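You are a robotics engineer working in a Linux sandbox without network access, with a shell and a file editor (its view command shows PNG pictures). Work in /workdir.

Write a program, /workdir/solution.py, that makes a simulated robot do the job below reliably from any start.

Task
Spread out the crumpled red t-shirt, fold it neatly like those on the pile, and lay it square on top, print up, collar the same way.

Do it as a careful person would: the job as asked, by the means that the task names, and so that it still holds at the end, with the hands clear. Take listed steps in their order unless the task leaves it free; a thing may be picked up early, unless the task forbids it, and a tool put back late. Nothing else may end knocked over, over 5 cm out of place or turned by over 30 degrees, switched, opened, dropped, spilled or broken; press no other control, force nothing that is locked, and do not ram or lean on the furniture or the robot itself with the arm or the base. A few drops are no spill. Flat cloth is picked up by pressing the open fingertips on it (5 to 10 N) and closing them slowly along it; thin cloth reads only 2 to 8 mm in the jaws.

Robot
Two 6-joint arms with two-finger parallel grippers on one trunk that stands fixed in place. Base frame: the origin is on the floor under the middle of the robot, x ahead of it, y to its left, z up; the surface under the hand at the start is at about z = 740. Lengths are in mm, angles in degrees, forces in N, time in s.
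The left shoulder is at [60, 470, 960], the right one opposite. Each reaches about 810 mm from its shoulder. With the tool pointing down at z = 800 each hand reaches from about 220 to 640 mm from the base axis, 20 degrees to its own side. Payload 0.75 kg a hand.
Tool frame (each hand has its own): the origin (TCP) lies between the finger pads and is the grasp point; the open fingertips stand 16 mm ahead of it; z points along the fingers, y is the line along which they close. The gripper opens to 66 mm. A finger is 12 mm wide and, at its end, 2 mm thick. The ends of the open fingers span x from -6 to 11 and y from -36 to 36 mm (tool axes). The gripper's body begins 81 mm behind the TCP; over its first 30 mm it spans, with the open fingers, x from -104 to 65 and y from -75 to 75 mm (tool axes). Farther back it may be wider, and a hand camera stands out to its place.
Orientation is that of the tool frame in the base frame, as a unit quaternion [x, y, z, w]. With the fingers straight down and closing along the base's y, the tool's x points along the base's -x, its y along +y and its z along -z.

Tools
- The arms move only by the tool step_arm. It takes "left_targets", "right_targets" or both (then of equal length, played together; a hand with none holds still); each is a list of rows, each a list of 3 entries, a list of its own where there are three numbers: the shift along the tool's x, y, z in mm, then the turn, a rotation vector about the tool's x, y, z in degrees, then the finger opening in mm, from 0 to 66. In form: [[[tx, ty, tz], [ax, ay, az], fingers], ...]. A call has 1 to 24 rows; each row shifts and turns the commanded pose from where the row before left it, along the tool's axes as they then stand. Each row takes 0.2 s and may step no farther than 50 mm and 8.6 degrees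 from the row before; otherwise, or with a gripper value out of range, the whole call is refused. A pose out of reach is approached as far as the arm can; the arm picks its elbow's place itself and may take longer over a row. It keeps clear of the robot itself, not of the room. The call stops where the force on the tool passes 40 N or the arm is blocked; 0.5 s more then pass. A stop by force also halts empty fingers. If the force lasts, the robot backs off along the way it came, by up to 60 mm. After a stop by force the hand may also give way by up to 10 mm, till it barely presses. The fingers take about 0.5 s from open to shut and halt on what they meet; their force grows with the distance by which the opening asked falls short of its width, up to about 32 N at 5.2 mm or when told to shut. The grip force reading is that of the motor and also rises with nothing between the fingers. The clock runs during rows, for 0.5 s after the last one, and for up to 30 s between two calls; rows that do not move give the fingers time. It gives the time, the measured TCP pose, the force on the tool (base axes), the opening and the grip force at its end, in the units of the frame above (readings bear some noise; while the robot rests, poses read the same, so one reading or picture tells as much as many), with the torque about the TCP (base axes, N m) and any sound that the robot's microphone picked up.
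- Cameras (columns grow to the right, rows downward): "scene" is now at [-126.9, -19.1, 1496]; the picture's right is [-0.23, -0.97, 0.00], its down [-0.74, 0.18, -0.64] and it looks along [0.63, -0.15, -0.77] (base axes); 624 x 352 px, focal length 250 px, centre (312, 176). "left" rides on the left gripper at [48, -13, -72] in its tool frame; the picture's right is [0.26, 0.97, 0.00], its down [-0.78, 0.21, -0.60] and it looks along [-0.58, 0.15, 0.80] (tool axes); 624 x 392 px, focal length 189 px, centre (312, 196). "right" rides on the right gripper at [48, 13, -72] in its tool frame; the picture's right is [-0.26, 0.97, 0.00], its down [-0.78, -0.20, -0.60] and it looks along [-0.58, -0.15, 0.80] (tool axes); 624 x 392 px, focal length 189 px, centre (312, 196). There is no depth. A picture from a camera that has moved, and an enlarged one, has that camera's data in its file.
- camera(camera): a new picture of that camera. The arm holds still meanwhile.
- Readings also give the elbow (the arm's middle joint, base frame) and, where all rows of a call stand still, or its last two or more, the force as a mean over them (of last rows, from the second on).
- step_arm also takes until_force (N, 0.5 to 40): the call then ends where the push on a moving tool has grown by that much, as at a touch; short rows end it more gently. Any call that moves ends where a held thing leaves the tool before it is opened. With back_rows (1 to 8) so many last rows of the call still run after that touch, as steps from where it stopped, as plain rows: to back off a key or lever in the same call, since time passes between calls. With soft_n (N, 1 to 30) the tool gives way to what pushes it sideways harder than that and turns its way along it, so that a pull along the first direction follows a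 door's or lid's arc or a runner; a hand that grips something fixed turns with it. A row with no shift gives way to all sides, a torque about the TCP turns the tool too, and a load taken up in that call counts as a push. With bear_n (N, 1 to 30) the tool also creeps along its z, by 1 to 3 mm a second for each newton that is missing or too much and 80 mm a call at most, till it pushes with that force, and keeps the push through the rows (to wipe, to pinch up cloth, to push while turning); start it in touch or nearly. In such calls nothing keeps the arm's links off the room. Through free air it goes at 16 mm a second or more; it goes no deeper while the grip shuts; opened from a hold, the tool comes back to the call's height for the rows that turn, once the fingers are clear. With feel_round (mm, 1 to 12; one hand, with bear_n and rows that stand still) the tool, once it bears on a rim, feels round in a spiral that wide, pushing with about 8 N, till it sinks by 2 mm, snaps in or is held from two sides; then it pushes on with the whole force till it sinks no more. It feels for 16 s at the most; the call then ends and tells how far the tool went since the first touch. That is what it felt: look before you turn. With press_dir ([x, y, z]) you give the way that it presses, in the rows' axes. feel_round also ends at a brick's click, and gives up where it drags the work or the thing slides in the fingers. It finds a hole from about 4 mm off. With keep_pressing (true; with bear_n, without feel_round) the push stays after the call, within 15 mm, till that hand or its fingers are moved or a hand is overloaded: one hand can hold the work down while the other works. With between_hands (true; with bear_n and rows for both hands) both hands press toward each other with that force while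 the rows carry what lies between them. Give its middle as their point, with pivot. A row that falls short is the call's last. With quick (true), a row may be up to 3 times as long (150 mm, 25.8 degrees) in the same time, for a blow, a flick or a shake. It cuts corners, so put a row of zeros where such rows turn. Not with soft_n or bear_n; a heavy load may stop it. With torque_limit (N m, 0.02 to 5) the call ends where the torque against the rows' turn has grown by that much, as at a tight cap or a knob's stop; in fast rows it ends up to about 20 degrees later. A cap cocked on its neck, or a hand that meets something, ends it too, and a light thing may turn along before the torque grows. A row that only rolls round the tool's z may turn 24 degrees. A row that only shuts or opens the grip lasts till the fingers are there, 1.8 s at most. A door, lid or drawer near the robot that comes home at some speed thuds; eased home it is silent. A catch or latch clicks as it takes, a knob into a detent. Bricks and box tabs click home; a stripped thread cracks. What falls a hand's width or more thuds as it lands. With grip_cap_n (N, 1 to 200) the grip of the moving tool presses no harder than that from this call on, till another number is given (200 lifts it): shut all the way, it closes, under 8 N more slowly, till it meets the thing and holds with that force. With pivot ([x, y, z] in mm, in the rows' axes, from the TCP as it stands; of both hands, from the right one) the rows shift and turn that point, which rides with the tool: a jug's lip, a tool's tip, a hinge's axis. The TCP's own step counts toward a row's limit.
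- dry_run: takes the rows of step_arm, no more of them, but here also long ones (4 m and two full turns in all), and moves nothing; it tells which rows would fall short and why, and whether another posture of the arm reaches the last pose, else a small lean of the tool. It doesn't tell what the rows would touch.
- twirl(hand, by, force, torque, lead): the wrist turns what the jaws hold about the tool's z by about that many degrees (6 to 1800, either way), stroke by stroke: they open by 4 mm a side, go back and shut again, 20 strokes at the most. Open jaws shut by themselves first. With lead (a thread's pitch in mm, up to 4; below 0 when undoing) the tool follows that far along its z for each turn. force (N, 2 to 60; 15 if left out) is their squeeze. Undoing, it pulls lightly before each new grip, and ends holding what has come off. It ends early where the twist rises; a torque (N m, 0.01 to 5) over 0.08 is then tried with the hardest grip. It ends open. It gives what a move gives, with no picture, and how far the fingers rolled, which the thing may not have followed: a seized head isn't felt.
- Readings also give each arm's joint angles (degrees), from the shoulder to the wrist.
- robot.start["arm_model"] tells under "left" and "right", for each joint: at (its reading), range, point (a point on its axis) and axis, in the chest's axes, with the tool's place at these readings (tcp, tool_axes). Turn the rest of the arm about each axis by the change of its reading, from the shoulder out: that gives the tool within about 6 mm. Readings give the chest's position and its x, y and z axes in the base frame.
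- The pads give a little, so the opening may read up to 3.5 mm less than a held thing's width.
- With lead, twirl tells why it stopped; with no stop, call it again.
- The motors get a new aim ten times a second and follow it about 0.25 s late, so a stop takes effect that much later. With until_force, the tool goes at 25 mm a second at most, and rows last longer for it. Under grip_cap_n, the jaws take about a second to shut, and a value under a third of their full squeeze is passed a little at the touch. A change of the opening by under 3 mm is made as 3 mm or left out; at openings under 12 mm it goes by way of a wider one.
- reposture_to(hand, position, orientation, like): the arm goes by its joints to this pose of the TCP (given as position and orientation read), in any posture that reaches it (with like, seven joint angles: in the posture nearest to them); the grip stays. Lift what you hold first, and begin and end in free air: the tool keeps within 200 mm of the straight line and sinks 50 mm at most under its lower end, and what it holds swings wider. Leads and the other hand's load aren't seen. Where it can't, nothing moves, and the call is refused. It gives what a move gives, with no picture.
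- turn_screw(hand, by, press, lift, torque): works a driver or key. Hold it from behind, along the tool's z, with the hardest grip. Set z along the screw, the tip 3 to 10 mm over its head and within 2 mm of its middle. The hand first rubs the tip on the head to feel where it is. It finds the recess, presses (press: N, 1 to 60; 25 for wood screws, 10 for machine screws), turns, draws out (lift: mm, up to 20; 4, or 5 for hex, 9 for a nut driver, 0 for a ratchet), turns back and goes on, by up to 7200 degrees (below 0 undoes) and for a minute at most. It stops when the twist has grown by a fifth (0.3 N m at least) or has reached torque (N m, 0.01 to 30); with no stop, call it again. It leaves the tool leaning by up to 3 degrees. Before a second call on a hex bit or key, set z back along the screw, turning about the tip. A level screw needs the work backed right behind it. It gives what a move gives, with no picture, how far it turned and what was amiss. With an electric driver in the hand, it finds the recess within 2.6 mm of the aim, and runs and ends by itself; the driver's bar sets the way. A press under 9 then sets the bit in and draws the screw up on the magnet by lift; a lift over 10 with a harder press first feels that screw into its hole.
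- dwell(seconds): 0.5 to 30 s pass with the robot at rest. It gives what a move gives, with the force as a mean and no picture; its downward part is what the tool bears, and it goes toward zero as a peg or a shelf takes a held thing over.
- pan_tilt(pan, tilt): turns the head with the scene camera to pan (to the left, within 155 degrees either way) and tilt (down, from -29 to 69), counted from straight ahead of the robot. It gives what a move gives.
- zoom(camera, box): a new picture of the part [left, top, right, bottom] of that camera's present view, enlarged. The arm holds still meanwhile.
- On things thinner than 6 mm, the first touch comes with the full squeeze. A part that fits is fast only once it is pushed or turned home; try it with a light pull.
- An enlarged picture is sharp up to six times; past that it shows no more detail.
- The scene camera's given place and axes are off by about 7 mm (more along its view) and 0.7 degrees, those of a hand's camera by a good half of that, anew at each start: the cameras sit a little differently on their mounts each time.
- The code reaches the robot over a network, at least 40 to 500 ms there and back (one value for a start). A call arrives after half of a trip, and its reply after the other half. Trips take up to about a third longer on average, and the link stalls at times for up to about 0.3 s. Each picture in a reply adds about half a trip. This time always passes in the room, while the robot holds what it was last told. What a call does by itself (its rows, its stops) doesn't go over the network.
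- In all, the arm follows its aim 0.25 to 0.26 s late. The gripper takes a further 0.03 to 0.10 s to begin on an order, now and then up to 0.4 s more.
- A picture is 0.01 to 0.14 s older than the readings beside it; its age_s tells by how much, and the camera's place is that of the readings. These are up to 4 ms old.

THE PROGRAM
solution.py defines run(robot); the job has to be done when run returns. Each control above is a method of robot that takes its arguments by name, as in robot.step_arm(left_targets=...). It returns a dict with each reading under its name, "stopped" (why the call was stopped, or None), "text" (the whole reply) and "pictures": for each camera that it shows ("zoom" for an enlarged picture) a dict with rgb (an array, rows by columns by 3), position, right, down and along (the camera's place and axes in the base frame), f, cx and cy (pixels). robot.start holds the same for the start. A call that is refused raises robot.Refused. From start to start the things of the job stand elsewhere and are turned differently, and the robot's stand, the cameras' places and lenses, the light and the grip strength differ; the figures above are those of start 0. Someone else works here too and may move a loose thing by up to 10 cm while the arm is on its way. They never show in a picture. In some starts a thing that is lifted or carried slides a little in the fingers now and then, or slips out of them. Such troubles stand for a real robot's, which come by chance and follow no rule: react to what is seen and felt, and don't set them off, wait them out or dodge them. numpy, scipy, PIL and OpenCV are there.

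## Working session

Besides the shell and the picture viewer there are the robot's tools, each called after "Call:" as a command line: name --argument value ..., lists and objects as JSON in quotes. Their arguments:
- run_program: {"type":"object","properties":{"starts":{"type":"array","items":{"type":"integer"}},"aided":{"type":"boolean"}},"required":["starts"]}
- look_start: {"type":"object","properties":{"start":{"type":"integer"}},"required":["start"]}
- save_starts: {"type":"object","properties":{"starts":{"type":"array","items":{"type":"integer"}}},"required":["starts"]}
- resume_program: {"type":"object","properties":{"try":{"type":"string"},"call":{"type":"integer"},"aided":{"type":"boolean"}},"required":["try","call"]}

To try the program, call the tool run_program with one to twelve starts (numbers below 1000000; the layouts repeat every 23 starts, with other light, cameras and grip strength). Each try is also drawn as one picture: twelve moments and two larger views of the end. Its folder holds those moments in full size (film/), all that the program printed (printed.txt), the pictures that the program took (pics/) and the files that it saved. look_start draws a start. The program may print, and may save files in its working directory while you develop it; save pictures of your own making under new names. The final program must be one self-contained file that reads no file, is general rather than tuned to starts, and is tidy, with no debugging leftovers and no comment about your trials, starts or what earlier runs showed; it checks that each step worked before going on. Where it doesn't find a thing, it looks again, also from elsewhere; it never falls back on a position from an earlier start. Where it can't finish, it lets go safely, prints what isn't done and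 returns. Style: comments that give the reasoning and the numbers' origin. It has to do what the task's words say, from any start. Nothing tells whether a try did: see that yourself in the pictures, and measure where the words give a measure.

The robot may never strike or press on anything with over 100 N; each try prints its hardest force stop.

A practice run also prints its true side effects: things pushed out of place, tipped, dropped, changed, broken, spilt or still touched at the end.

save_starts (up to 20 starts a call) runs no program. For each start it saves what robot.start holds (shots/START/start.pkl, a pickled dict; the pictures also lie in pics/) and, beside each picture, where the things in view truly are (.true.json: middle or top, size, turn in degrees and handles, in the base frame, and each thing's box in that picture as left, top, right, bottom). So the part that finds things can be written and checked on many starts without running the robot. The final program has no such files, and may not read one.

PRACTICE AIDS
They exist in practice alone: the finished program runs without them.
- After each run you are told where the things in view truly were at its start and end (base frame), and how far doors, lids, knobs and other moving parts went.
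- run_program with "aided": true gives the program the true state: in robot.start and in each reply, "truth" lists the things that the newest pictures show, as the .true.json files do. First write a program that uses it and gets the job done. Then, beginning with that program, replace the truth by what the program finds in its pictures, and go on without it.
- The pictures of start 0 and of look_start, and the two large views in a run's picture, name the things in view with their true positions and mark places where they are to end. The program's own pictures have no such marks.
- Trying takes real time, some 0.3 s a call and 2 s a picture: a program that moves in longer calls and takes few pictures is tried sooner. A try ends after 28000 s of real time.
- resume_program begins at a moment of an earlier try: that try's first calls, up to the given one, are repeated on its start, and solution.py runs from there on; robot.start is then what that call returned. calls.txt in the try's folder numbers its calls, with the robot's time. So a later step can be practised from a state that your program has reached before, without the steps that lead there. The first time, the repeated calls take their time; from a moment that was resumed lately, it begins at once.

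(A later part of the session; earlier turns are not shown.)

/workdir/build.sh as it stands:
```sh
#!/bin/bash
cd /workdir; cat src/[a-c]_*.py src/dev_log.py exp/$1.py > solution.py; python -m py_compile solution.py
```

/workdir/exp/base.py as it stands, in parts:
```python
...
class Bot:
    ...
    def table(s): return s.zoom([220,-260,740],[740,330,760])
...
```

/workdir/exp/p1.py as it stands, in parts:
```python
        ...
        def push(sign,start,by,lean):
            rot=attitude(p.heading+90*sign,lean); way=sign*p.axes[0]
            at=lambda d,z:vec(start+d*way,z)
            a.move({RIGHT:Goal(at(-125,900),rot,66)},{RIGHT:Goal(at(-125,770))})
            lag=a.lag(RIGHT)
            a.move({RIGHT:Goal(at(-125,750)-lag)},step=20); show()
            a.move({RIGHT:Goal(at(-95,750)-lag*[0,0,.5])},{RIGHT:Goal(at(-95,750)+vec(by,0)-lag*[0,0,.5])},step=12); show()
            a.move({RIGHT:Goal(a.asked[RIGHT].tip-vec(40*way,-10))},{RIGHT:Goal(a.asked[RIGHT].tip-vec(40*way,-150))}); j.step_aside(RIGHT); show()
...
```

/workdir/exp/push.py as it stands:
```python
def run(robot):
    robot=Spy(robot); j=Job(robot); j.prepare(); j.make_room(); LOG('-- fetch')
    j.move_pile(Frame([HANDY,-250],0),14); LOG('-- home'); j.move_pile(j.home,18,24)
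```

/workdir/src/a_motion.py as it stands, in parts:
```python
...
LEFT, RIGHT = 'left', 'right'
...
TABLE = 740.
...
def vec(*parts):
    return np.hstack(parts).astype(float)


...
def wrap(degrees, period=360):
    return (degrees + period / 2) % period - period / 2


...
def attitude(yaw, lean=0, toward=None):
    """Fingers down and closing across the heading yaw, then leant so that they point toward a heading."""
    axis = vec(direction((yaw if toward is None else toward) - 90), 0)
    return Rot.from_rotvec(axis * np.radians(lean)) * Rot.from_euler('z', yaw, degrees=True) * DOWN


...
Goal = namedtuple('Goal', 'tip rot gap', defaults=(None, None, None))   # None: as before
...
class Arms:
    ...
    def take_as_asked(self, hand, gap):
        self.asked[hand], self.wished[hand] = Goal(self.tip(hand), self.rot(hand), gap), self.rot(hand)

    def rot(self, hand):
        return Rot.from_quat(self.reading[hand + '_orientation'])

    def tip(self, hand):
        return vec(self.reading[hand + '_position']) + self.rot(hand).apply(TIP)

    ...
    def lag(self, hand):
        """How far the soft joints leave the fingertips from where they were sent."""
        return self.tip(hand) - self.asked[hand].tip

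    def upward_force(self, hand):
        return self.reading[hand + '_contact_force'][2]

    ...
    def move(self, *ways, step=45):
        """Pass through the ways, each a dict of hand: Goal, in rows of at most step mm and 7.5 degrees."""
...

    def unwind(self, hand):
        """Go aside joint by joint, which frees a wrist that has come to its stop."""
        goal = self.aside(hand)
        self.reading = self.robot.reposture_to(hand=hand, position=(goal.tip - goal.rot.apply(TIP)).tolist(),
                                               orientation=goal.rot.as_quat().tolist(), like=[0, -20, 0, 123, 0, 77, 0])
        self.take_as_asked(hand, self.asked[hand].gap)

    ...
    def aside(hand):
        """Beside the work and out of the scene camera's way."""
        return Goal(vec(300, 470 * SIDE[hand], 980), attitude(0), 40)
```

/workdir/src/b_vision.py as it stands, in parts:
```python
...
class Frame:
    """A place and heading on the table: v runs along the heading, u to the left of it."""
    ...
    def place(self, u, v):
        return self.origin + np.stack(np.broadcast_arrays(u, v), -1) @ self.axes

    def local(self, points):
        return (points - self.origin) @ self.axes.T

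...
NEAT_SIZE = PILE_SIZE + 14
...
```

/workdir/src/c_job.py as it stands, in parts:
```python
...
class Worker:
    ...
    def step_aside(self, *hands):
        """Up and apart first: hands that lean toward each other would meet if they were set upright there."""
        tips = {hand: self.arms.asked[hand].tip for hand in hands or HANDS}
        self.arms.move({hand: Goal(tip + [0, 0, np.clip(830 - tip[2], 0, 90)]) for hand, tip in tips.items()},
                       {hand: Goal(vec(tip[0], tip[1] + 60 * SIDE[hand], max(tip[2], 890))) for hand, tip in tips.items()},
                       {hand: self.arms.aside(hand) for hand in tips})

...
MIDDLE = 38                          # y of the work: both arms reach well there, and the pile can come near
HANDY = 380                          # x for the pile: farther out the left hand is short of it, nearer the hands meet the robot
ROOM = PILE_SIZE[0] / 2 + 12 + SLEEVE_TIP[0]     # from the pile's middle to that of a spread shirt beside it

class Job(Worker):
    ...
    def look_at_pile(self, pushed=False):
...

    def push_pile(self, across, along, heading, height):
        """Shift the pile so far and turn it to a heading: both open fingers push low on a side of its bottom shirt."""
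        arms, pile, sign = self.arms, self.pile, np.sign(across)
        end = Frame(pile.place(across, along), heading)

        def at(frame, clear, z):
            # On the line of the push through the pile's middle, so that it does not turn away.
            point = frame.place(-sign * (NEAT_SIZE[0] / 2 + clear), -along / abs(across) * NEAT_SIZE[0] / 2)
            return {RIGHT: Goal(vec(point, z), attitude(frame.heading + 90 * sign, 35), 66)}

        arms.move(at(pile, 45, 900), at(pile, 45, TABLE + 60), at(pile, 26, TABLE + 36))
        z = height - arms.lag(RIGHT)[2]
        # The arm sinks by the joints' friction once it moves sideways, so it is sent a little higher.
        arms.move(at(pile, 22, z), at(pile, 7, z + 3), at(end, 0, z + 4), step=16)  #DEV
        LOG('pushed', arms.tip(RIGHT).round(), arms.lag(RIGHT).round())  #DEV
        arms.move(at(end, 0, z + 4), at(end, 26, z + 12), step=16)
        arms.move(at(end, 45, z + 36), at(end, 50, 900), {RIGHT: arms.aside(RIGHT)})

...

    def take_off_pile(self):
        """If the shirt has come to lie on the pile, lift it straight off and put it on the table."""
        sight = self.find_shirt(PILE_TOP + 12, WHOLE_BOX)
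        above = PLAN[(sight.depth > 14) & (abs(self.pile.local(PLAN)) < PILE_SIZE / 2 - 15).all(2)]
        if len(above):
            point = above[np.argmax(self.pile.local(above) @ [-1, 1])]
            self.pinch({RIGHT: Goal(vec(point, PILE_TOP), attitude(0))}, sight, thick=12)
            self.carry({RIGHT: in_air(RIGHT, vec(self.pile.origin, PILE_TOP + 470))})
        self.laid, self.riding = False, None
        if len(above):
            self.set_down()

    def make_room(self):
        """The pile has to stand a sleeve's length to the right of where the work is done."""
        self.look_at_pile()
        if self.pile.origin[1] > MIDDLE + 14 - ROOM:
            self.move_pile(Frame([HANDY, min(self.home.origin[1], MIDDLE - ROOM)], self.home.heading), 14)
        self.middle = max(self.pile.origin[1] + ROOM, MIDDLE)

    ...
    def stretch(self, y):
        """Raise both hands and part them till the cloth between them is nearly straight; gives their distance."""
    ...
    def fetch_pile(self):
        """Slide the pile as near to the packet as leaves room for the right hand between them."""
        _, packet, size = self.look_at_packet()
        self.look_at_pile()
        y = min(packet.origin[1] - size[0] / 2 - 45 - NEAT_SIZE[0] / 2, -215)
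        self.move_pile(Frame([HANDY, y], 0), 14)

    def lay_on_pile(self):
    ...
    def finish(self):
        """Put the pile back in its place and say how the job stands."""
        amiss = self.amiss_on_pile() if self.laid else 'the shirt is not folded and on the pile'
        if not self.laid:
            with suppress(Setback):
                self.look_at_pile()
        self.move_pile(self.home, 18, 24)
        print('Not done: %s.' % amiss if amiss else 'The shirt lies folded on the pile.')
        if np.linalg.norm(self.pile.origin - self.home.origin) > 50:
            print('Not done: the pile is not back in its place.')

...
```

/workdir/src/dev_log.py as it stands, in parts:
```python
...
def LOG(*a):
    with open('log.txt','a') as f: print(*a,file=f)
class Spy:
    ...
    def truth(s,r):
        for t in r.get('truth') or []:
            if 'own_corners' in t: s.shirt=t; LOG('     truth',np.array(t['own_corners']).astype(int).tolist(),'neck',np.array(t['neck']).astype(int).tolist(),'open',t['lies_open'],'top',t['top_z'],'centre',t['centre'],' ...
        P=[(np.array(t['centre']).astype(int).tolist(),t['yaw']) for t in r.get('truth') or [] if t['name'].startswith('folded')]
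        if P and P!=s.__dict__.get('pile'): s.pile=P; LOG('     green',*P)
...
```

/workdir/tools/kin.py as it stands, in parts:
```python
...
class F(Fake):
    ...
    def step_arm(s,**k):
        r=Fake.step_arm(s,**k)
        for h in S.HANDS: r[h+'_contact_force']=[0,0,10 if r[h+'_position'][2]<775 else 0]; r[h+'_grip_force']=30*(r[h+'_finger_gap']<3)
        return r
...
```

Call:
run_program --starts '[43,39,45,46,48,57]' --aided true

```text
start 43: the program ran to its end; ended at 76 s after 37 calls; force stops 0; side effects: none; picture: runs/049_start43/film.png
truly, at the start (base frame, mm): small red t-shirt middle [487.0, 174.0, 753.0], its own corners (two of the hem, then the upper outer ends) [[558.0, 296.0, 757.0], [411.0, 184.0, 741.0], [666.0, 167.0, 744.0], [507.0, 130.0, 756.0]], the middle of its top edge [508.0, 141.0, 750.0], 34% lying open; folded green t-shirt middle [470.0, -281.0, 792.0], turned -90.0 degrees; folded cream t-shirt middle [478.0, -275.0, 771.0], turned -89.0 degrees; folded green t-shirt middle [470.0, -283.0, 750.0], turned -91.0 degrees
truly, at the end (base frame, mm): small red t-shirt middle [487.0, 174.0, 753.0], its own corners (two of the hem, then the upper outer ends) [[558.0, 296.0, 757.0], [411.0, 184.0, 741.0], [666.0, 167.0, 744.0], [507.0, 130.0, 756.0]], the middle of its top edge [508.0, 141.0, 750.0], 34% lying open; folded green t-shirt middle [457.0, -275.0, 792.0], turned -90.0 degrees; folded cream t-shirt middle [465.0, -269.0, 771.0], turned -89.0 degrees; folded green t-shirt middle [460.0, -270.0, 750.0], turned -89.0 degrees

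start 39: the program ran to its end; ended at 43 s after 22 calls; force stops 0; side effects: none; picture: runs/049_start39/film.png
truly, at the start (base frame, mm): small red t-shirt middle [308.0, 46.0, 753.0], its own corners (two of the hem, then the upper outer ends) [[389.0, 161.0, 757.0], [233.0, 62.0, 741.0], [486.0, 23.0, 744.0], [324.0, 0.0, 755.0]], the middle of its top edge [326.0, 11.0, 750.0], 35% lying open; folded green t-shirt middle [320.0, -331.0, 792.0], turned -90.0 degrees; folded cream t-shirt middle [328.0, -325.0, 771.0], turned -89.0 degrees; folded green t-shirt middle [320.0, -333.0, 750.0], turned -91.0 degrees; low laundry basket middle [590.0, 520.0, 777.0], turned -87.0 degrees
truly, at the end (base frame, mm): small red t-shirt middle [308.0, 46.0, 753.0], its own corners (two of the hem, then the upper outer ends) [[389.0, 161.0, 757.0], [233.0, 62.0, 741.0], [486.0, 23.0, 743.0], [324.0, 0.0, 755.0]], the middle of its top edge [326.0, 11.0, 750.0], 35% lying open; folded green t-shirt middle [336.0, -344.0, 792.0], turned -86.0 degrees; folded cream t-shirt middle [343.0, -337.0, 771.0], turned -85.0 degrees; folded green t-shirt middle [339.0, -336.0, 750.0], turned -87.0 degrees; low laundry basket middle [590.0, 520.0, 777.0], turned -87.0 degrees

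start 45: the program ran to its end; ended at 61 s after 32 calls; force stops 0; side effects: none; picture: runs/049_start45/film.png
truly, at the start (base frame, mm): small red t-shirt middle [493.0, 100.0, 753.0], its own corners (two of the hem, then the upper outer ends) [[544.0, 231.0, 757.0], [417.0, 97.0, 741.0], [671.0, 120.0, 744.0], [520.0, 59.0, 755.0]], the middle of its top edge [519.0, 71.0, 750.0], 34% lying open; folded green t-shirt middle [470.0, -331.0, 792.0], turned -90.0 degrees; folded cream t-shirt middle [478.0, -325.0, 771.0], turned -89.0 degrees; folded green t-shirt middle [470.0, -333.0, 750.0], turned -91.0 degrees
truly, at the end (base frame, mm): small red t-shirt middle [493.0, 100.0, 753.0], its own corners (two of the hem, then the upper outer ends) [[544.0, 231.0, 757.0], [417.0, 97.0, 741.0], [671.0, 120.0, 744.0], [520.0, 59.0, 755.0]], the middle of its top edge [519.0, 71.0, 750.0], 34% lying open; folded green t-shirt middle [449.0, -332.0, 792.0], turned -88.0 degrees; folded cream t-shirt middle [457.0, -325.0, 771.0], turned -87.0 degrees; folded green t-shirt middle [453.0, -327.0, 750.0], turned -89.0 degrees

start 46: the program ran to its end; ended at 62 s after 31 calls; force stops 1, the hardest at 40 N; side effects: none; picture: runs/049_start46/film.png
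truly, at the start (base frame, mm): small red t-shirt middle [394.0, 42.0, 753.0], its own corners (two of the hem, then the upper outer ends) [[438.0, 176.0, 757.0], [318.0, 35.0, 741.0], [571.0, 74.0, 744.0], [424.0, 3.0, 756.0]], the middle of its top edge [422.0, 15.0, 750.0], 35% lying open; folded green t-shirt middle [370.0, -381.0, 792.0], turned -90.0 degrees; folded cream t-shirt middle [378.0, -375.0, 771.0], turned -89.0 degrees; folded green t-shirt middle [370.0, -383.0, 750.0], turned -91.0 degrees
truly, at the end (base frame, mm): small red t-shirt middle [394.0, 42.0, 753.0], its own corners (two of the hem, then the upper outer ends) [[438.0, 176.0, 757.0], [318.0, 35.0, 741.0], [571.0, 74.0, 743.0], [424.0, 3.0, 755.0]], the middle of its top edge [422.0, 15.0, 750.0], 35% lying open; folded green t-shirt middle [379.0, -390.0, 793.0], turned -90.0 degrees; folded cream t-shirt middle [388.0, -387.0, 768.0], turned -89.0 degrees; folded green t-shirt middle [378.0, -335.0, 750.0], turned -92.0 degrees; low laundry basket middle [640.0, 470.0, 777.0], turned -87.0 degrees

start 48: the program ran to its end; ended at 55 s after 27 calls; force stops 0; side effects: none; picture: runs/049_start48/film.png
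truly, at the start (base frame, mm): small red t-shirt middle [389.0, 67.0, 753.0], its own corners (two of the hem, then the upper outer ends) [[416.0, 205.0, 757.0], [314.0, 52.0, 741.0], [561.0, 119.0, 744.0], [422.0, 32.0, 756.0]], the middle of its top edge [419.0, 43.0, 750.0], 34% lying open; folded green t-shirt middle [420.0, -281.0, 792.0], turned -90.0 degrees; folded cream t-shirt middle [428.0, -275.0, 771.0], turned -89.0 degrees; folded green t-shirt middle [420.0, -283.0, 750.0], turned -91.0 degrees; low laundry basket middle [690.0, 570.0, 777.0], turned -87.0 degrees
truly, at the end (base frame, mm): small red t-shirt middle [389.0, 67.0, 753.0], its own corners (two of the hem, then the upper outer ends) [[416.0, 205.0, 757.0], [314.0, 52.0, 741.0], [561.0, 119.0, 744.0], [422.0, 32.0, 756.0]], the middle of its top edge [419.0, 43.0, 750.0], 34% lying open; folded green t-shirt middle [414.0, -274.0, 792.0], turned -87.0 degrees; folded cream t-shirt middle [422.0, -267.0, 771.0], turned -86.0 degrees; folded green t-shirt middle [417.0, -272.0, 750.0], turned -89.0 degrees

start 57: the program ran to its end; ended at 39 s after 22 calls; force stops 0; side effects: none; picture: runs/049_start57/film.png
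truly, at the start (base frame, mm): small red t-shirt middle [421.0, 51.0, 753.0], its own corners (two of the hem, then the upper outer ends) [[450.0, 188.0, 757.0], [346.0, 36.0, 741.0], [594.0, 100.0, 744.0], [454.0, 15.0, 756.0]], the middle of its top edge [452.0, 26.0, 750.0], 34% lying open; folded green t-shirt middle [420.0, -381.0, 792.0], turned -90.0 degrees; folded cream t-shirt middle [428.0, -375.0, 771.0], turned -89.0 degrees; folded green t-shirt middle [420.0, -383.0, 750.0], turned -91.0 degrees
truly, at the end (base frame, mm): small red t-shirt middle [421.0, 51.0, 753.0], its own corners (two of the hem, then the upper outer ends) [[450.0, 188.0, 757.0], [346.0, 36.0, 741.0], [594.0, 100.0, 743.0], [454.0, 15.0, 756.0]], the middle of its top edge [452.0, 26.0, 750.0], 34% lying open; folded green t-shirt middle [410.0, -372.0, 792.0], turned -89.0 degrees; folded cream t-shirt middle [418.0, -366.0, 771.0], turned -88.0 degrees; folded green t-shirt middle [414.0, -371.0, 750.0], turned -89.0 degrees
```

```bash
cd /workdir; for r in runs/049*; do echo == $r; grep "green\|^pile at\|^pushed\|^--\|!!" $r/log.txt | cut -c1-150; done
```

```text
== runs/049_start39
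     green ([320, -331, 792], -90.0) ([328, -325, 771], -89.0) ([320, -333, 750], -91.0)
     green ([328, -325, 771], -89.0) ([320, -331, 792], -90.0) ([320, -333, 750], -91.0)
     green ([320, -331, 792], -90.0) ([328, -325, 771], -89.0) ([320, -333, 750], -91.0)
pile at [ 320. -339.] 2
pile at [ 320. -338.] 1
-- fetch
     green ([320, -331, 792], -90.0) ([320, -333, 750], -91.0) ([328, -325, 771], -89.0)
     green ([340, -243, 750], -90.0) ([338, -238, 792], -87.0) ([346, -231, 771], -87.0)
pushed [ 316. -341.  762.] [1. 3. 6.]
     green ([338, -238, 792], -87.0) ([346, -231, 771], -87.0) ([340, -243, 750], -90.0)
pile at [ 337. -245.] 5
-- home
     green ([346, -231, 771], -87.0) ([338, -238, 792], -87.0) ([340, -243, 750], -90.0)
     green ([343, -335, 771], -85.0) ([339, -336, 750], -87.0) ([336, -343, 792], -85.0)
pushed [ 340. -240.  751.] [-2.  5. -5.]
     green ([343, -337, 771], -85.0) ([339, -336, 750], -87.0) ([336, -344, 792], -86.0)
     green ([336, -344, 792], -86.0) ([343, -337, 771], -85.0) ([339, -336, 750], -87.0)
pile at [ 336. -352.] 6
== runs/049_start43
     green ([470, -281, 792], -90.0) ([478, -275, 771], -89.0) ([470, -283, 750], -91.0)
pile at [ 461. -283.] 2
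pile at [ 461. -283.] 2
     green ([478, -275, 771], -89.0) ([470, -281, 792], -90.0) ([470, -283, 750], -91.0)
     green ([474, -306, 771], -90.0) ([469, -312, 750], -92.0) ([468, -311, 792], -91.0)
pushed [ 491. -215.  743.] [ -4.   4. -10.]
     green ([474, -307, 771], -90.0) ([468, -311, 792], -91.0) ([469, -313, 750], -92.0)
     green ([468, -311, 792], -91.0) ([474, -307, 771], -90.0) ([469, -313, 750], -92.0)
pile at [ 458. -313.] 0
-- fetch
     green ([436, -249, 792], -87.0) ([440, -246, 750], -88.0) ([443, -241, 771], -86.0)
pushed [ 478. -344.  756.] [ 3. -1. -1.]
     green ([435, -248, 792], -87.0) ([440, -245, 750], -88.0) ([442, -240, 771], -87.0)
     green ([435, -248, 792], -87.0) ([442, -240, 771], -87.0) ([440, -245, 750], -88.0)
pile at [ 426. -251.] 5
-- home
     green ([442, -240, 771], -87.0) ([435, -248, 792], -87.0) ([440, -245, 750], -88.0)
     green ([447, -268, 771], -83.0) ([445, -273, 750], -85.0) ([440, -278, 792], -84.0)
pushed [ 386. -188.  744.] [ -5.   4. -10.]
     green ([447, -270, 771], -83.0) ([441, -280, 792], -84.0) ([445, -275, 750], -85.0)
     green ([441, -280, 792], -84.0) ([447, -270, 771], -83.0) ([445, -275, 750], -85.0)
pile at [ 433. -284.] 8
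     green ([447, -270, 771], -83.0) ([441, -280, 792], -84.0) ([445, -275, 750], -85.0)
     green ([454, -296, 750], -88.0) ([459, -294, 772], -87.0) ([451, -301, 793], -88.0)
pushed [ 393. -211.  754.] [-1.  6.  1.]
     green ([459, -294, 771], -87.0) ([454, -296, 750], -88.0) ([451, -301, 792], -88.0)
     green ([451, -301, 792], -88.0) ([459, -294, 771], -87.0) ([454, -296, 750], -88.0)
pile at [ 443. -304.] 4
     green ([456, -275, 792], -90.0) ([460, -270, 750], -89.0) ([464, -269, 771], -89.0)
pushed [ 401. -369.  758.] [-4.  4.  1.]
     green ([457, -275, 792], -90.0) ([460, -270, 750], -89.0) ([465, -269, 771], -89.0)
     green ([457, -275, 792], -90.0) ([465, -269, 771], -89.0) ([460, -270, 750], -89.0)
pile at [ 448. -277.] 3
== runs/049_start45
     green ([470, -331, 792], -90.0) ([478, -325, 771], -89.0) ([470, -333, 750], -91.0)
     green ([478, -325, 771], -89.0) ([470, -331, 792], -90.0) ([470, -333, 750], -91.0)
     green ([470, -331, 792], -90.0) ([478, -325, 771], -89.0) ([470, -333, 750], -91.0)
pile at [ 460. -328.] 2
pile at [ 460. -328.] 2
-- fetch
     green ([425, -247, 792], -92.0) ([426, -250, 750], -94.0) ([430, -244, 771], -91.0)
pushed [ 471. -344.  755.] [ 5. -1. -1.]
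     green ([423, -247, 792], -93.0) ([424, -250, 750], -95.0) ([429, -243, 771], -92.0)
     green ([423, -247, 792], -93.0) ([429, -243, 771], -92.0) ([424, -250, 750], -95.0)
pile at [ 414. -244.] -1
-- home
     green ([429, -243, 771], -92.0) ([423, -247, 792], -93.0) ([424, -250, 750], -95.0)
     green ([448, -326, 771], -92.0) ([443, -329, 750], -93.0) ([442, -329, 792], -93.0)
pushed [ 399. -232.  756.] [-4.  4. -7.]
     green ([448, -327, 771], -92.0) ([443, -330, 792], -92.0) ([444, -329, 750], -93.0)
     green ([443, -330, 792], -92.0) ([448, -327, 771], -92.0) ([444, -329, 750], -93.0)
pile at [ 433. -326.] 0
     green ([448, -327, 771], -92.0) ([443, -330, 792], -92.0) ([444, -329, 750], -93.0)
     green ([447, -349, 750], -87.0) ([451, -346, 771], -86.0) ([444, -354, 792], -86.0)
pushed [ 387. -256.  745.] [-3.  3. -9.]
     green ([451, -346, 771], -85.0) ([447, -349, 750], -87.0) ([444, -354, 792], -86.0)
     green ([444, -354, 792], -86.0) ([451, -346, 771], -85.0) ([447, -349, 750], -87.0)
pile at [ 434. -351.] 5
     green ([449, -332, 792], -88.0) ([453, -327, 750], -89.0) ([457, -325, 771], -87.0)
pushed [ 393. -422.  756.] [ 1.  2. -2.]
     green ([449, -332, 792], -88.0) ([457, -325, 771], -87.0) ([453, -327, 750], -89.0)
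pile at [ 439. -329.] 3
== runs/049_start46
     green ([370, -381, 792], -90.0) ([378, -375, 771], -89.0) ([370, -383, 750], -91.0)
     green ([378, -375, 771], -89.0) ([370, -381, 792], -90.0) ([370, -383, 750], -91.0)
     green ([370, -381, 792], -90.0) ([378, -375, 771], -89.0) ([370, -383, 750], -91.0)
pile at [ 363. -380.] 2
pile at [ 363. -380.] 2
-- fetch
     green ([370, -381, 792], -90.0) ([370, -383, 750], -91.0) ([378, -375, 771], -89.0)
    !! stopped in row 12 (right hand): the force on the tool passed its limit at 40 N (the readings are from after the stop); the commanded pose is no
     green ([374, -280, 750], -85.0) ([371, -281, 792], -83.0) ([378, -269, 771], -82.0)
     green ([371, -279, 792], -84.0) ([378, -269, 771], -82.0) ([374, -280, 750], -85.0)
pile at [ 363. -280.] 8
     green ([371, -279, 792], -84.0) ([374, -280, 750], -85.0) ([378, -269, 771], -82.0)
     green ([381, -229, 750], -91.0) ([379, -226, 792], -89.0) ([388, -219, 771], -88.0)
pushed [ 342. -324.  760.] [ 3. -4. -0.]
     green ([381, -229, 750], -91.0) ([379, -225, 792], -89.0) ([388, -219, 771], -88.0)
     green ([379, -225, 792], -89.0) ([388, -219, 771], -88.0) ([381, -229, 750], -91.0)
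pile at [ 371. -226.] 3
     green ([388, -219, 771], -88.0) ([379, -225, 792], -89.0) ([381, -229, 750], -91.0)
     green ([385, -254, 750], -91.0) ([394, -258, 771], -89.0) ([386, -263, 792], -91.0)
pushed [ 349. -162.  756.] [ -3.  -5. -12.]
     green ([386, -263, 792], -91.0) ([394, -258, 771], -89.0) ([385, -254, 750], -91.0)
pile at [ 378. -262.] 0
-- home
     green ([385, -254, 750], -91.0) ([394, -258, 771], -89.0) ([386, -263, 792], -91.0)
     green ([378, -334, 750], -92.0) ([388, -386, 769], -89.0) ([379, -389, 793], -90.0)
pushed [ 369. -287.  761.] [-3. -0. -6.]
     green ([378, -335, 750], -92.0) ([388, -387, 768], -89.0) ([379, -390, 793], -90.0)
     green ([379, -390, 793], -90.0) ([388, -387, 768], -89.0) ([378, -335, 750], -92.0)
pile at [ 372. -389.] 0
== runs/049_start48
     green ([420, -281, 792], -90.0) ([428, -275, 771], -89.0) ([420, -283, 750], -91.0)
pile at [ 415. -286.] 2
pile at [ 415. -286.] 2
     green ([428, -275, 771], -89.0) ([420, -281, 792], -90.0) ([420, -283, 750], -91.0)
     green ([427, -299, 771], -89.0) ([420, -306, 750], -92.0) ([420, -304, 792], -90.0)
pushed [ 446. -217.  747.] [-4.  4. -4.]
     green ([427, -299, 771], -89.0) ([420, -304, 792], -90.0) ([420, -306, 750], -92.0)
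     green ([420, -304, 792], -90.0) ([427, -299, 771], -89.0) ([420, -306, 750], -92.0)
pile at [ 414. -310.] 2
-- fetch
     green ([414, -245, 750], -88.0) ([411, -248, 792], -86.0) ([418, -239, 771], -85.0)
pushed [ 431. -341.  752.] [ 1.  3. -3.]
     green ([414, -244, 750], -88.0) ([411, -247, 792], -86.0) ([418, -238, 771], -85.0)
     green ([411, -247, 792], -86.0) ([418, -238, 771], -85.0) ([414, -244, 750], -88.0)
pile at [ 405. -252.] 5
-- home
     green ([418, -238, 771], -85.0) ([411, -247, 792], -86.0) ([414, -244, 750], -88.0)
     green ([422, -266, 771], -86.0) ([417, -272, 750], -89.0) ([414, -273, 792], -87.0)
pushed [ 391. -190.  748.] [-3.  4. -6.]
     green ([422, -267, 771], -86.0) ([417, -272, 750], -89.0) ([414, -274, 792], -87.0)
     green ([414, -274, 792], -87.0) ([422, -267, 771], -86.0) ([417, -272, 750], -89.0)
pile at [ 409. -280.] 4
== runs/049_start57
     green ([420, -381, 792], -90.0) ([428, -375, 771], -89.0) ([420, -383, 750], -91.0)
     green ([428, -375, 771], -89.0) ([420, -381, 792], -90.0) ([420, -383, 750], -91.0)
     green ([420, -381, 792], -90.0) ([428, -375, 771], -89.0) ([420, -383, 750], -91.0)
pile at [ 413. -380.] 2
pile at [ 412. -380.] 2
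-- fetch
     green ([420, -381, 792], -90.0) ([420, -383, 750], -91.0) ([428, -375, 771], -89.0)
     green ([395, -256, 792], -90.0) ([397, -254, 750], -91.0) ([403, -250, 771], -89.0)
pushed [ 400. -340.  754.] [ 1.  3. -5.]
     green ([395, -255, 792], -90.0) ([397, -254, 750], -91.0) ([403, -249, 771], -89.0)
     green ([395, -255, 792], -90.0) ([403, -249, 771], -89.0) ([397, -254, 750], -91.0)
pile at [ 387. -253.] 2
-- home
     green ([403, -249, 771], -89.0) ([395, -255, 792], -90.0) ([397, -254, 750], -91.0)
     green ([418, -364, 771], -88.0) ([414, -370, 750], -89.0) ([410, -371, 792], -89.0)
pushed [ 393. -280.  753.] [-0.  7. -2.]
     green ([418, -366, 771], -88.0) ([414, -371, 750], -89.0) ([410, -372, 792], -89.0)
     green ([410, -372, 792], -89.0) ([418, -366, 771], -88.0) ([414, -371, 750], -89.0)
pile at [ 402. -371.] 4
```

```bash
cd /workdir
python - <<'E'
p='src/a_motion.py'; s=open(p).read()
s=s.replace('''    def unwind(self, hand):''','''    def feel_down(self, hand, depth):
        """Sink slowly, as a stop takes a quarter of a second, till the fingers touch or have gone so deep."""
        goal = self.asked[hand]
        row = [goal.rot.inv().apply([0, 0, -depth / 24]).tolist(), [0, 0, 0], float(goal.gap)]
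        self.reading = self.robot.step_arm(**{hand + '_targets': [row] * 24}, until_force=7)
        self.asked[hand] = goal._replace(tip=goal.tip - [0, 0, depth])
        if self.reading['stopped']:
            self.take_as_asked(hand, goal.gap)

    def unwind(self, hand):''')
open(p,'w').write(s)
p='src/c_job.py'; s=open(p).read()
a=s.index("    def push_pile(self"); b=s.index("    def take_off_pile")
s=s[:a]+'''    def push_pile(self, across, along, heading):
        """Shift the pile so far and turn it to a heading: both open fingers push on a side of its bottom shirt."""
        arms, pile, sign = self.arms, self.pile, np.sign(across)

        def at(part, clear, z):
            frame = Frame(pile.place(part * across, part * along), pile.heading + part * wrap(heading - pile.heading))
            # On the line of the push through the pile's middle, so that it does not turn away.
            point = frame.place(-sign * (NEAT_SIZE[0] / 2 + clear), -along / abs(across) * NEAT_SIZE[0] / 2)
            return {RIGHT: Goal(vec(point, z), attitude(frame.heading + 90 * sign, 35), 66)}

        # That shirt is only 21 thick, and the tips' height is read up to 18 too high, so they first feel for the table.
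        arms.move(at(0, 45, 900), at(0, 40, TABLE + 60), at(0, 24, TABLE + 26))
        arms.feel_down(RIGHT, 34)
        z = min(arms.tip(RIGHT)[2], TABLE + 18) + 7
        LOG('touch', arms.tip(RIGHT).round(), arms.reading['stopped'])  #DEV
        arms.move(at(0, 20, z), at(0, 4, z), step=16)
        for part in np.linspace(0, 1, int(abs(across) / 40) + 2)[1:]:
            LOG('pushed', arms.tip(RIGHT).round(), arms.lag(RIGHT).round(), arms.upward_force(RIGHT))  #DEV
            arms.move(at(part, 0, z - np.clip(arms.lag(RIGHT)[2], -8, 8)), step=16)
        LOG('pushed', arms.tip(RIGHT).round(), arms.lag(RIGHT).round(), arms.upward_force(RIGHT))  #DEV
        arms.move(at(1, 26, z + 14), at(1, 45, z + 40), at(1, 50, 900), {RIGHT: arms.aside(RIGHT)})

    def move_pile(self, goal, slack_across, slack_along=np.inf):
        """Push the pile till it is near a frame. Pushes go across it, slanting by up to 30 degrees."""
        slant = np.tan(np.radians(30))
        for _ in range(4):
            across, along = self.pile.local(goal.origin)
            if abs(across) < slack_across and abs(along) < slack_along and abs(wrap(goal.heading - self.pile.heading)) < 20:
                return
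            if abs(along) > slack_along + slant * abs(across):       # a zigzag: out to the right, and back
                across = min(across, max((across - abs(along) / slant) / 2 - 10, -80))
            across += np.copysign(5, across)         # the fingers trail by as much
            try:
                self.push_pile(across, np.clip(along, -slant * abs(across), slant * abs(across)), goal.heading)
            except Setback:
                self.step_aside(RIGHT)
            self.look_at_pile(pushed=True)

    def bring_pile(self, y):
        """Bring the pile to this y and toward the x that suits: farther out the left hand is short of it, and
        nearer the hands would meet the robot's plate."""
        self.move_pile(Frame([np.clip(self.pile.origin[0], 345, 400), y], 0), 14)

'''+s[b:]
s=s.replace("HANDY = 380                          # x for the pile: farther out the left hand is short of it, nearer the hands meet the robot\n","")
s=s.replace("self.move_pile(Frame([HANDY, min(self.home.origin[1], MIDDLE - ROOM)], self.home.heading), 14)","self.bring_pile(min(self.home.origin[1], MIDDLE - ROOM))")
s=s.replace('''        y = min(packet.origin[1] - size[0] / 2 - 45 - NEAT_SIZE[0] / 2, -215)
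        self.move_pile(Frame([HANDY, y], 0), 14)
''','''        self.bring_pile(min(packet.origin[1] - size[0] / 2 - 45 - NEAT_SIZE[0] / 2, -215))
''')
s=s.replace("self.move_pile(self.home, 18, 24)","self.move_pile(self.home, 16, 28)")
open(p,'w').write(s)
p='src/dev_log.py'; s=open(p).read()
s=s.replace("for t in r.get('truth') or [] if t['name'].startswith('folded')]","for t in sorted(r.get('truth') or [],key=lambda t:-t['centre'][2]) if t['name'].startswith('folded')]")
open(p,'w').write(s)
E
sed -i 's/j.move_pile(Frame(\[HANDY,-250\],0),14)/j.bring_pile(-240)/; s/18,24/16,28/' exp/push.py; ./build.sh push
```

```text
(no output)
```

Call:
run_program --starts '[43,39,46,45]' --aided true

```text
start 43: the program ran to its end; ended at 113 s after 52 calls; force stops 0; side effects: none; picture: runs/050_start43/film.png
truly, at the start (base frame, mm): small red t-shirt middle [487.0, 174.0, 753.0], its own corners (two of the hem, then the upper outer ends) [[558.0, 296.0, 757.0], [411.0, 184.0, 741.0], [666.0, 167.0, 744.0], [507.0, 130.0, 756.0]], the middle of its top edge [508.0, 141.0, 750.0], 34% lying open; folded green t-shirt middle [470.0, -281.0, 792.0], turned -90.0 degrees; folded cream t-shirt middle [478.0, -275.0, 771.0], turned -89.0 degrees; folded green t-shirt middle [470.0, -283.0, 750.0], turned -91.0 degrees
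truly, at the end (base frame, mm): small red t-shirt middle [487.0, 174.0, 753.0], its own corners (two of the hem, then the upper outer ends) [[558.0, 296.0, 757.0], [411.0, 184.0, 741.0], [666.0, 167.0, 744.0], [507.0, 130.0, 756.0]], the middle of its top edge [508.0, 141.0, 750.0], 34% lying open; folded green t-shirt middle [455.0, -282.0, 792.0], turned -92.0 degrees; folded cream t-shirt middle [462.0, -281.0, 771.0], turned -92.0 degrees; folded green t-shirt middle [464.0, -278.0, 750.0], turned -92.0 degrees

start 39: the program ran to its end; ended at 70 s after 34 calls; force stops 0; side effects: tee pile was pushed out of place; picture: runs/050_start39/film.png
truly, at the start (base frame, mm): small red t-shirt middle [308.0, 46.0, 753.0], its own corners (two of the hem, then the upper outer ends) [[389.0, 161.0, 757.0], [233.0, 62.0, 741.0], [486.0, 23.0, 744.0], [324.0, 0.0, 755.0]], the middle of its top edge [326.0, 11.0, 750.0], 35% lying open; folded green t-shirt middle [320.0, -331.0, 792.0], turned -90.0 degrees; folded cream t-shirt middle [328.0, -325.0, 771.0], turned -89.0 degrees; folded green t-shirt middle [320.0, -333.0, 750.0], turned -91.0 degrees; low laundry basket middle [590.0, 520.0, 777.0], turned -87.0 degrees
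truly, at the end (base frame, mm): small red t-shirt middle [308.0, 46.0, 753.0], its own corners (two of the hem, then the upper outer ends) [[389.0, 161.0, 757.0], [233.0, 62.0, 741.0], [486.0, 23.0, 743.0], [324.0, 0.0, 755.0]], the middle of its top edge [326.0, 11.0, 750.0], 35% lying open; folded green t-shirt middle [338.0, -334.0, 792.0], turned -81.0 degrees; folded cream t-shirt middle [347.0, -325.0, 762.0], turned -80.0 degrees; folded green t-shirt middle [331.0, -268.0, 750.0], turned -80.0 degrees; low laundry basket middle [590.0, 520.0, 777.0], turned -87.0 degrees

start 46: the program ran to its end; ended at 50 s after 30 calls; force stops 0; side effects: tee pile was pushed out of place; picture: runs/050_start46/film.png
truly, at the start (base frame, mm): small red t-shirt middle [394.0, 42.0, 753.0], its own corners (two of the hem, then the upper outer ends) [[438.0, 176.0, 757.0], [318.0, 35.0, 741.0], [571.0, 74.0, 744.0], [424.0, 3.0, 756.0]], the middle of its top edge [422.0, 15.0, 750.0], 35% lying open; folded green t-shirt middle [370.0, -381.0, 792.0], turned -90.0 degrees; folded cream t-shirt middle [378.0, -375.0, 771.0], turned -89.0 degrees; folded green t-shirt middle [370.0, -383.0, 750.0], turned -91.0 degrees
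truly, at the end (base frame, mm): small red t-shirt middle [394.0, 42.0, 753.0], its own corners (two of the hem, then the upper outer ends) [[438.0, 176.0, 757.0], [318.0, 35.0, 741.0], [571.0, 74.0, 744.0], [424.0, 3.0, 756.0]], the middle of its top edge [422.0, 15.0, 750.0], 35% lying open; folded green t-shirt middle [384.0, -394.0, 792.0], turned -90.0 degrees; folded cream t-shirt middle [392.0, -387.0, 761.0], turned -89.0 degrees; folded green t-shirt middle [387.0, -300.0, 750.0], turned -87.0 degrees; low laundry basket middle [640.0, 470.0, 777.0], turned -87.0 degrees

start 45: the program ran to its end; ended at 47 s after 28 calls; force stops 0; side effects: none; picture: runs/050_start45/film.png
truly, at the start (base frame, mm): small red t-shirt middle [493.0, 100.0, 753.0], its own corners (two of the hem, then the upper outer ends) [[544.0, 231.0, 757.0], [417.0, 97.0, 741.0], [671.0, 120.0, 744.0], [520.0, 59.0, 755.0]], the middle of its top edge [519.0, 71.0, 750.0], 34% lying open; folded green t-shirt middle [470.0, -331.0, 792.0], turned -90.0 degrees; folded cream t-shirt middle [478.0, -325.0, 771.0], turned -89.0 degrees; folded green t-shirt middle [470.0, -333.0, 750.0], turned -91.0 degrees
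truly, at the end (base frame, mm): small red t-shirt middle [493.0, 100.0, 753.0], its own corners (two of the hem, then the upper outer ends) [[544.0, 231.0, 757.0], [417.0, 97.0, 741.0], [671.0, 120.0, 744.0], [520.0, 59.0, 755.0]], the middle of its top edge [519.0, 71.0, 750.0], 34% lying open; folded green t-shirt middle [463.0, -337.0, 792.0], turned -93.0 degrees; folded cream t-shirt middle [469.0, -335.0, 771.0], turned -92.0 degrees; folded green t-shirt middle [462.0, -311.0, 750.0], turned -92.0 degrees
```

```bash
cd /workdir; for r in runs/050*; do echo == $r; grep "green\|^pile at\|^pushed\|^--\|^touch" $r/log.txt | awk '/green/{g=$0;next} /^pile at/{print g} {print}' | cut -c1-130; done; grep -m2 "!!" runs/050_start46/log.txt
```

```text
== runs/050_start39
     green ([320, -331, 792], -90.0) ([328, -325, 771], -89.0) ([320, -333, 750], -91.0)
pile at [ 321. -339.] 2
     green ([320, -331, 792], -90.0) ([328, -325, 771], -89.0) ([320, -333, 750], -91.0)
pile at [ 321. -338.] 1
-- fetch
touch [ 300. -451.  743.] stopped in row 21 (right hand): the force on the tool changed by as much as was asked; the commanded pos
pushed [ 298. -439.  745.] [-1. -2. -4.] -8.1
pushed [ 304. -401.  749.] [-1. -2. -4.] -7.2
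pushed [ 308. -365.  750.] [-5. -1. -4.] -5.3
pushed [ 316. -332.  752.] [-5. -3. -2.] 0.9
     green ([318, -228, 792], -80.0) ([324, -217, 771], -79.0) ([321, -221, 750], -81.0)
pile at [ 318. -236.] 12
-- home
touch [ 308. -120.  751.] stopped in row 11 (right hand): the force on the tool changed by as much as was asked; the commanded pos
pushed [ 310. -139.  750.] [-3. -3. -7.] -5.2
pushed [ 319. -179.  759.] [-2. -3. -6.] -4.9
pushed [ 324. -213.  759.] [-4. -1. -5.] -4.2
pushed [ 330. -250.  759.] [-4. -1. -3.] -4.0
     green ([341, -355, 792], -87.0) ([348, -347, 762], -86.0) ([333, -276, 750], -82.0)
pile at [ 341. -364.] 5
touch [ 402. -474.  745.] stopped in row 22 (right hand): the force on the tool changed by as much as was asked; the commanded pos
pushed [ 400. -460.  746.] [-2. -2. -6.] -5.3
pushed [ 374. -429.  751.] [-2. -2. -7.] -6.7
     green ([338, -334, 792], -81.0) ([347, -325, 762], -80.0) ([331, -268, 750], -80.0)
pile at [ 339. -343.] 11
== runs/050_start43
     green ([470, -281, 792], -90.0) ([478, -275, 771], -89.0) ([470, -283, 750], -91.0)
pile at [ 461. -283.] 2
     green ([470, -281, 792], -90.0) ([478, -275, 771], -89.0) ([470, -283, 750], -91.0)
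pile at [ 461. -283.] 2
touch [ 510. -159.  758.] stopped in row 10 (right hand): the force on the tool changed by as much as was asked; the commanded pos
pushed [ 508. -185.  753.] [ -5.  -1. -12.] -6.0
pushed [ 492. -227.  764.] [-4. -1. -9.] -5.1
     green ([466, -325, 792], -92.0) ([472, -323, 771], -91.0) ([467, -308, 750], -92.0)
pile at [ 457. -327.] 0
-- fetch
touch [ 510. -443.  749.] stopped in row 20 (right hand): the force on the tool changed by as much as was asked; the commanded pos
pushed [ 508. -427.  748.] [-4. -2. -8.] -4.6
pushed [ 490. -392.  756.] [-3. -1. -8.] -5.4
pushed [ 475. -363.  758.] [-2. -3. -6.] -4.7
pushed [ 462. -334.  759.] [ 3. -5. -3.] -2.8
     green ([427, -242, 792], -88.0) ([437, -237, 771], -87.0) ([440, -237, 750], -88.0)
pile at [ 420. -245.] 4
-- home
touch [ 359. -133.  748.] stopped in row 15 (right hand): the force on the tool changed by as much as was asked; the commanded pos
pushed [ 355. -154.  747.] [-4. -4. -8.] -4.9
pushed [ 371. -177.  755.] [-4. -1. -8.] -4.0
pushed [ 388. -196.  757.] [-4.  0. -6.] -3.3
     green ([440, -286, 792], -87.0) ([450, -281, 771], -86.0) ([452, -278, 750], -86.0)
pile at [ 432. -289.] 5
touch [ 389. -409.  748.] stopped in row 21 (right hand): the force on the tool changed by as much as was asked; the commanded pos
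pushed [ 384. -392.  748.] [-3.  0. -6.] -6.4
pushed [ 382. -378.  755.] [-3. -1. -6.] -6.0
     green ([441, -283, 792], -88.0) ([450, -278, 771], -87.0) ([452, -275, 750], -87.0)
pile at [ 433. -286.] 4
touch [ 369. -174.  751.] stopped in row 12 (right hand): the force on the tool changed by as much as was asked; the commanded pos
pushed [ 367. -193.  749.] [-4. -2. -9.] -5.7
pushed [ 396. -232.  757.] [-5. -1. -8.] -5.7
     green ([454, -321, 792], -87.0) ([463, -316, 771], -87.0) ([465, -313, 750], -87.0)
pile at [ 446. -324.] 5
touch [ 418. -442.  748.] stopped in row 20 (right hand): the force on the tool changed by as much as was asked; the commanded pos
pushed [ 411. -425.  749.] [-4.  1. -6.] -4.7
pushed [ 415. -400.  755.] [-4. -2. -6.] -5.1
pushed [ 419. -376.  754.] [-5. -1. -7.] -5.7
     green ([455, -282, 792], -92.0) ([462, -281, 771], -92.0) ([464, -278, 750], -92.0)
pile at [ 446. -284.] 0
== runs/050_start45
     green ([470, -331, 792], -90.0) ([478, -325, 771], -89.0) ([470, -333, 750], -91.0)
pile at [ 460. -328.] 2
     green ([470, -331, 792], -90.0) ([478, -325, 771], -89.0) ([470, -333, 750], -91.0)
pile at [ 460. -328.] 2
-- fetch
touch [ 517. -440.  744.] stopped in row 18 (right hand): the force on the tool changed by as much as was asked; the commanded pos
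pushed [ 514. -428.  744.] [-3. -3. -7.] -4.2
pushed [ 494. -394.  749.] [-4. -4. -9.] -4.8
pushed [ 476. -364.  752.] [-2. -4. -7.] -5.4
pushed [ 459. -336.  755.] [ 1. -6. -4.] -2.2
     green ([453, -243, 792], -89.0) ([461, -236, 771], -88.0) ([454, -241, 750], -90.0)
pile at [ 444. -241.] 3
-- home
touch [ 427. -126.  754.] stopped in row 10 (right hand): the force on the tool changed by as much as was asked; the commanded pos
pushed [ 424. -145.  754.] [-3. -2. -6.] -5.3
pushed [ 428. -178.  762.] [-5. -0. -5.] -4.3
pushed [ 435. -205.  765.] [-4.  3. -1.] -0.5
pushed [ 444. -235.  766.] [-2.  3.  4.] 0.7
     green ([463, -337, 792], -93.0) ([469, -335, 771], -92.0) ([462, -311, 750], -92.0)
pile at [ 453. -333.] -2
== runs/050_start46
     green ([370, -381, 792], -90.0) ([378, -375, 771], -89.0) ([370, -383, 750], -91.0)
pile at [ 363. -380.] 2
     green ([370, -381, 792], -90.0) ([378, -375, 771], -89.0) ([370, -383, 750], -91.0)
pile at [ 363. -380.] 2
-- fetch
touch [ 363. -492.  743.] stopped in row 19 (right hand): the force on the tool changed by as much as was asked; the commanded pos
pushed [ 362. -481.  743.] [-1. -2. -6.] -6.0
pushed [ 363. -441.  752.] [ 0. -3. -4.] -4.7
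pushed [ 364. -408.  754.] [ 3. -5.  0.] 4.6
pushed [ 367. -372.  754.] [ 7. -6.  5.] 7.3
pushed [ 369. -340.  754.] [ 10. -10.   9.] 20.4
     green ([380, -243, 792], -85.0) ([387, -232, 771], -84.0) ([382, -237, 750], -86.0)
pile at [ 372. -244.] 7
-- home
touch [ 376. -128.  759.] stopped in row 5 (right hand): the force on the tool changed by as much as was asked; the commanded pose
pushed [ 373. -147.  755.] [ -4.  -3. -10.] -6.1
pushed [ 373. -184.  766.] [-5. -1. -7.] -5.2
pushed [ 374. -219.  767.] [-5.  0. -5.] -4.0
pushed [ 375. -253.  767.] [-3.  1. -2.] -2.4
pushed [ 374. -288.  766.] [-4.  2. -1.] -4.6
     green ([384, -394, 792], -90.0) ([392, -387, 761], -89.0) ([387, -300, 750], -87.0)
pile at [ 375. -392.] 2
    !! stopped in row 19 (right hand): the force on the tool changed by as much as was asked; the commanded pose now lies on the row's line, as far along as the tool got ["stopped in row 19 (right hand): the force on the tool changed by as much as was asked; the commanded pose now lies on the row's line, as far along as the tool got"]
    !! stopped in row 5 (right hand): the force on the tool changed by as much as was asked; the commanded pose now lies on the row's line, as far along as the tool got ["stopped in row 5 (right hand): the force on the tool changed by as much as was asked; the commanded pose now lies on the row's line, as far along as the tool got"]
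```

```bash
cd /workdir && python - <<'E'
p='src/a_motion.py'; s=open(p).read()
s=s.replace("until_force=7)","until_force=12)")
s=s.replace('''        """Sink slowly, as a stop takes a quarter of a second, till the fingers touch or have gone so deep."""''',
'''        """Sink slowly till the fingers touch or have gone so deep; the joints' friction alone may read as 10 N."""''')
open(p,'w').write(s)
p='src/c_job.py'; s=open(p).read()
a=s.index("            return {RIGHT: Goal(vec(point, z), attitude(frame.heading + 90 * sign, 35)"); b=s.index("    def move_pile(self")
s=s[:a]+'''            # Leaning keeps the gripper's body off the pile; much more, and a tip that touches the table would jam.
            return {RIGHT: Goal(vec(point, z), attitude(frame.heading + 90 * sign, 18), 66)}

        # That shirt is only 21 thick, so the tips feel for the table, and their height is kept from stretch to stretch.
        arms.move(at(0, 45, 900), at(0, 40, TABLE + 60), at(0, 26, TABLE + 22))
        arms.feel_down(RIGHT, 32)
        z = min(arms.tip(RIGHT)[2], TABLE + 9) + 5
        LOG('touch', arms.tip(RIGHT).round(), arms.upward_force(RIGHT), arms.reading['stopped'] and arms.reading['stopped'][:18])  #DEV
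        arms.move(at(0, 22, z + 4), at(0, 4, z + 4), step=16)
        for part in np.linspace(0, 1, int(abs(across) / 40) + 2)[1:]:
            LOG('pushed', arms.tip(RIGHT).round(), arms.lag(RIGHT).round(), arms.upward_force(RIGHT))  #DEV
            z += 3 * (arms.upward_force(RIGHT) > 6)
            arms.move(at(part, 0, z - np.clip(arms.lag(RIGHT)[2], -8, 0)), step=16)
        LOG('pushed', arms.tip(RIGHT).round(), arms.lag(RIGHT).round(), arms.upward_force(RIGHT))  #DEV
        arms.move(at(1, 26, z + 14), at(1, 45, z + 40), at(1, 50, 900), {RIGHT: arms.aside(RIGHT)})

'''+s[b:]
open(p,'w').write(s)
E
./build.sh push; cat > tools/push.sh <<'E'
for r in runs/$1*; do echo == $r; grep "green\|^pile at\|^pushed\|^--\|^touch\|40 N" $r/log.txt | awk '/green/{g=$0;next} /^pile at/{print ""; print g; next} /^pushed/{gsub(/[][]/," "); printf " | z%d l%d F%d",$4,$7,$8; next} {printf "%s", substr($0,1,70)}' | uniq| cut -c1-190; done
E
```

```text
(no output)
```

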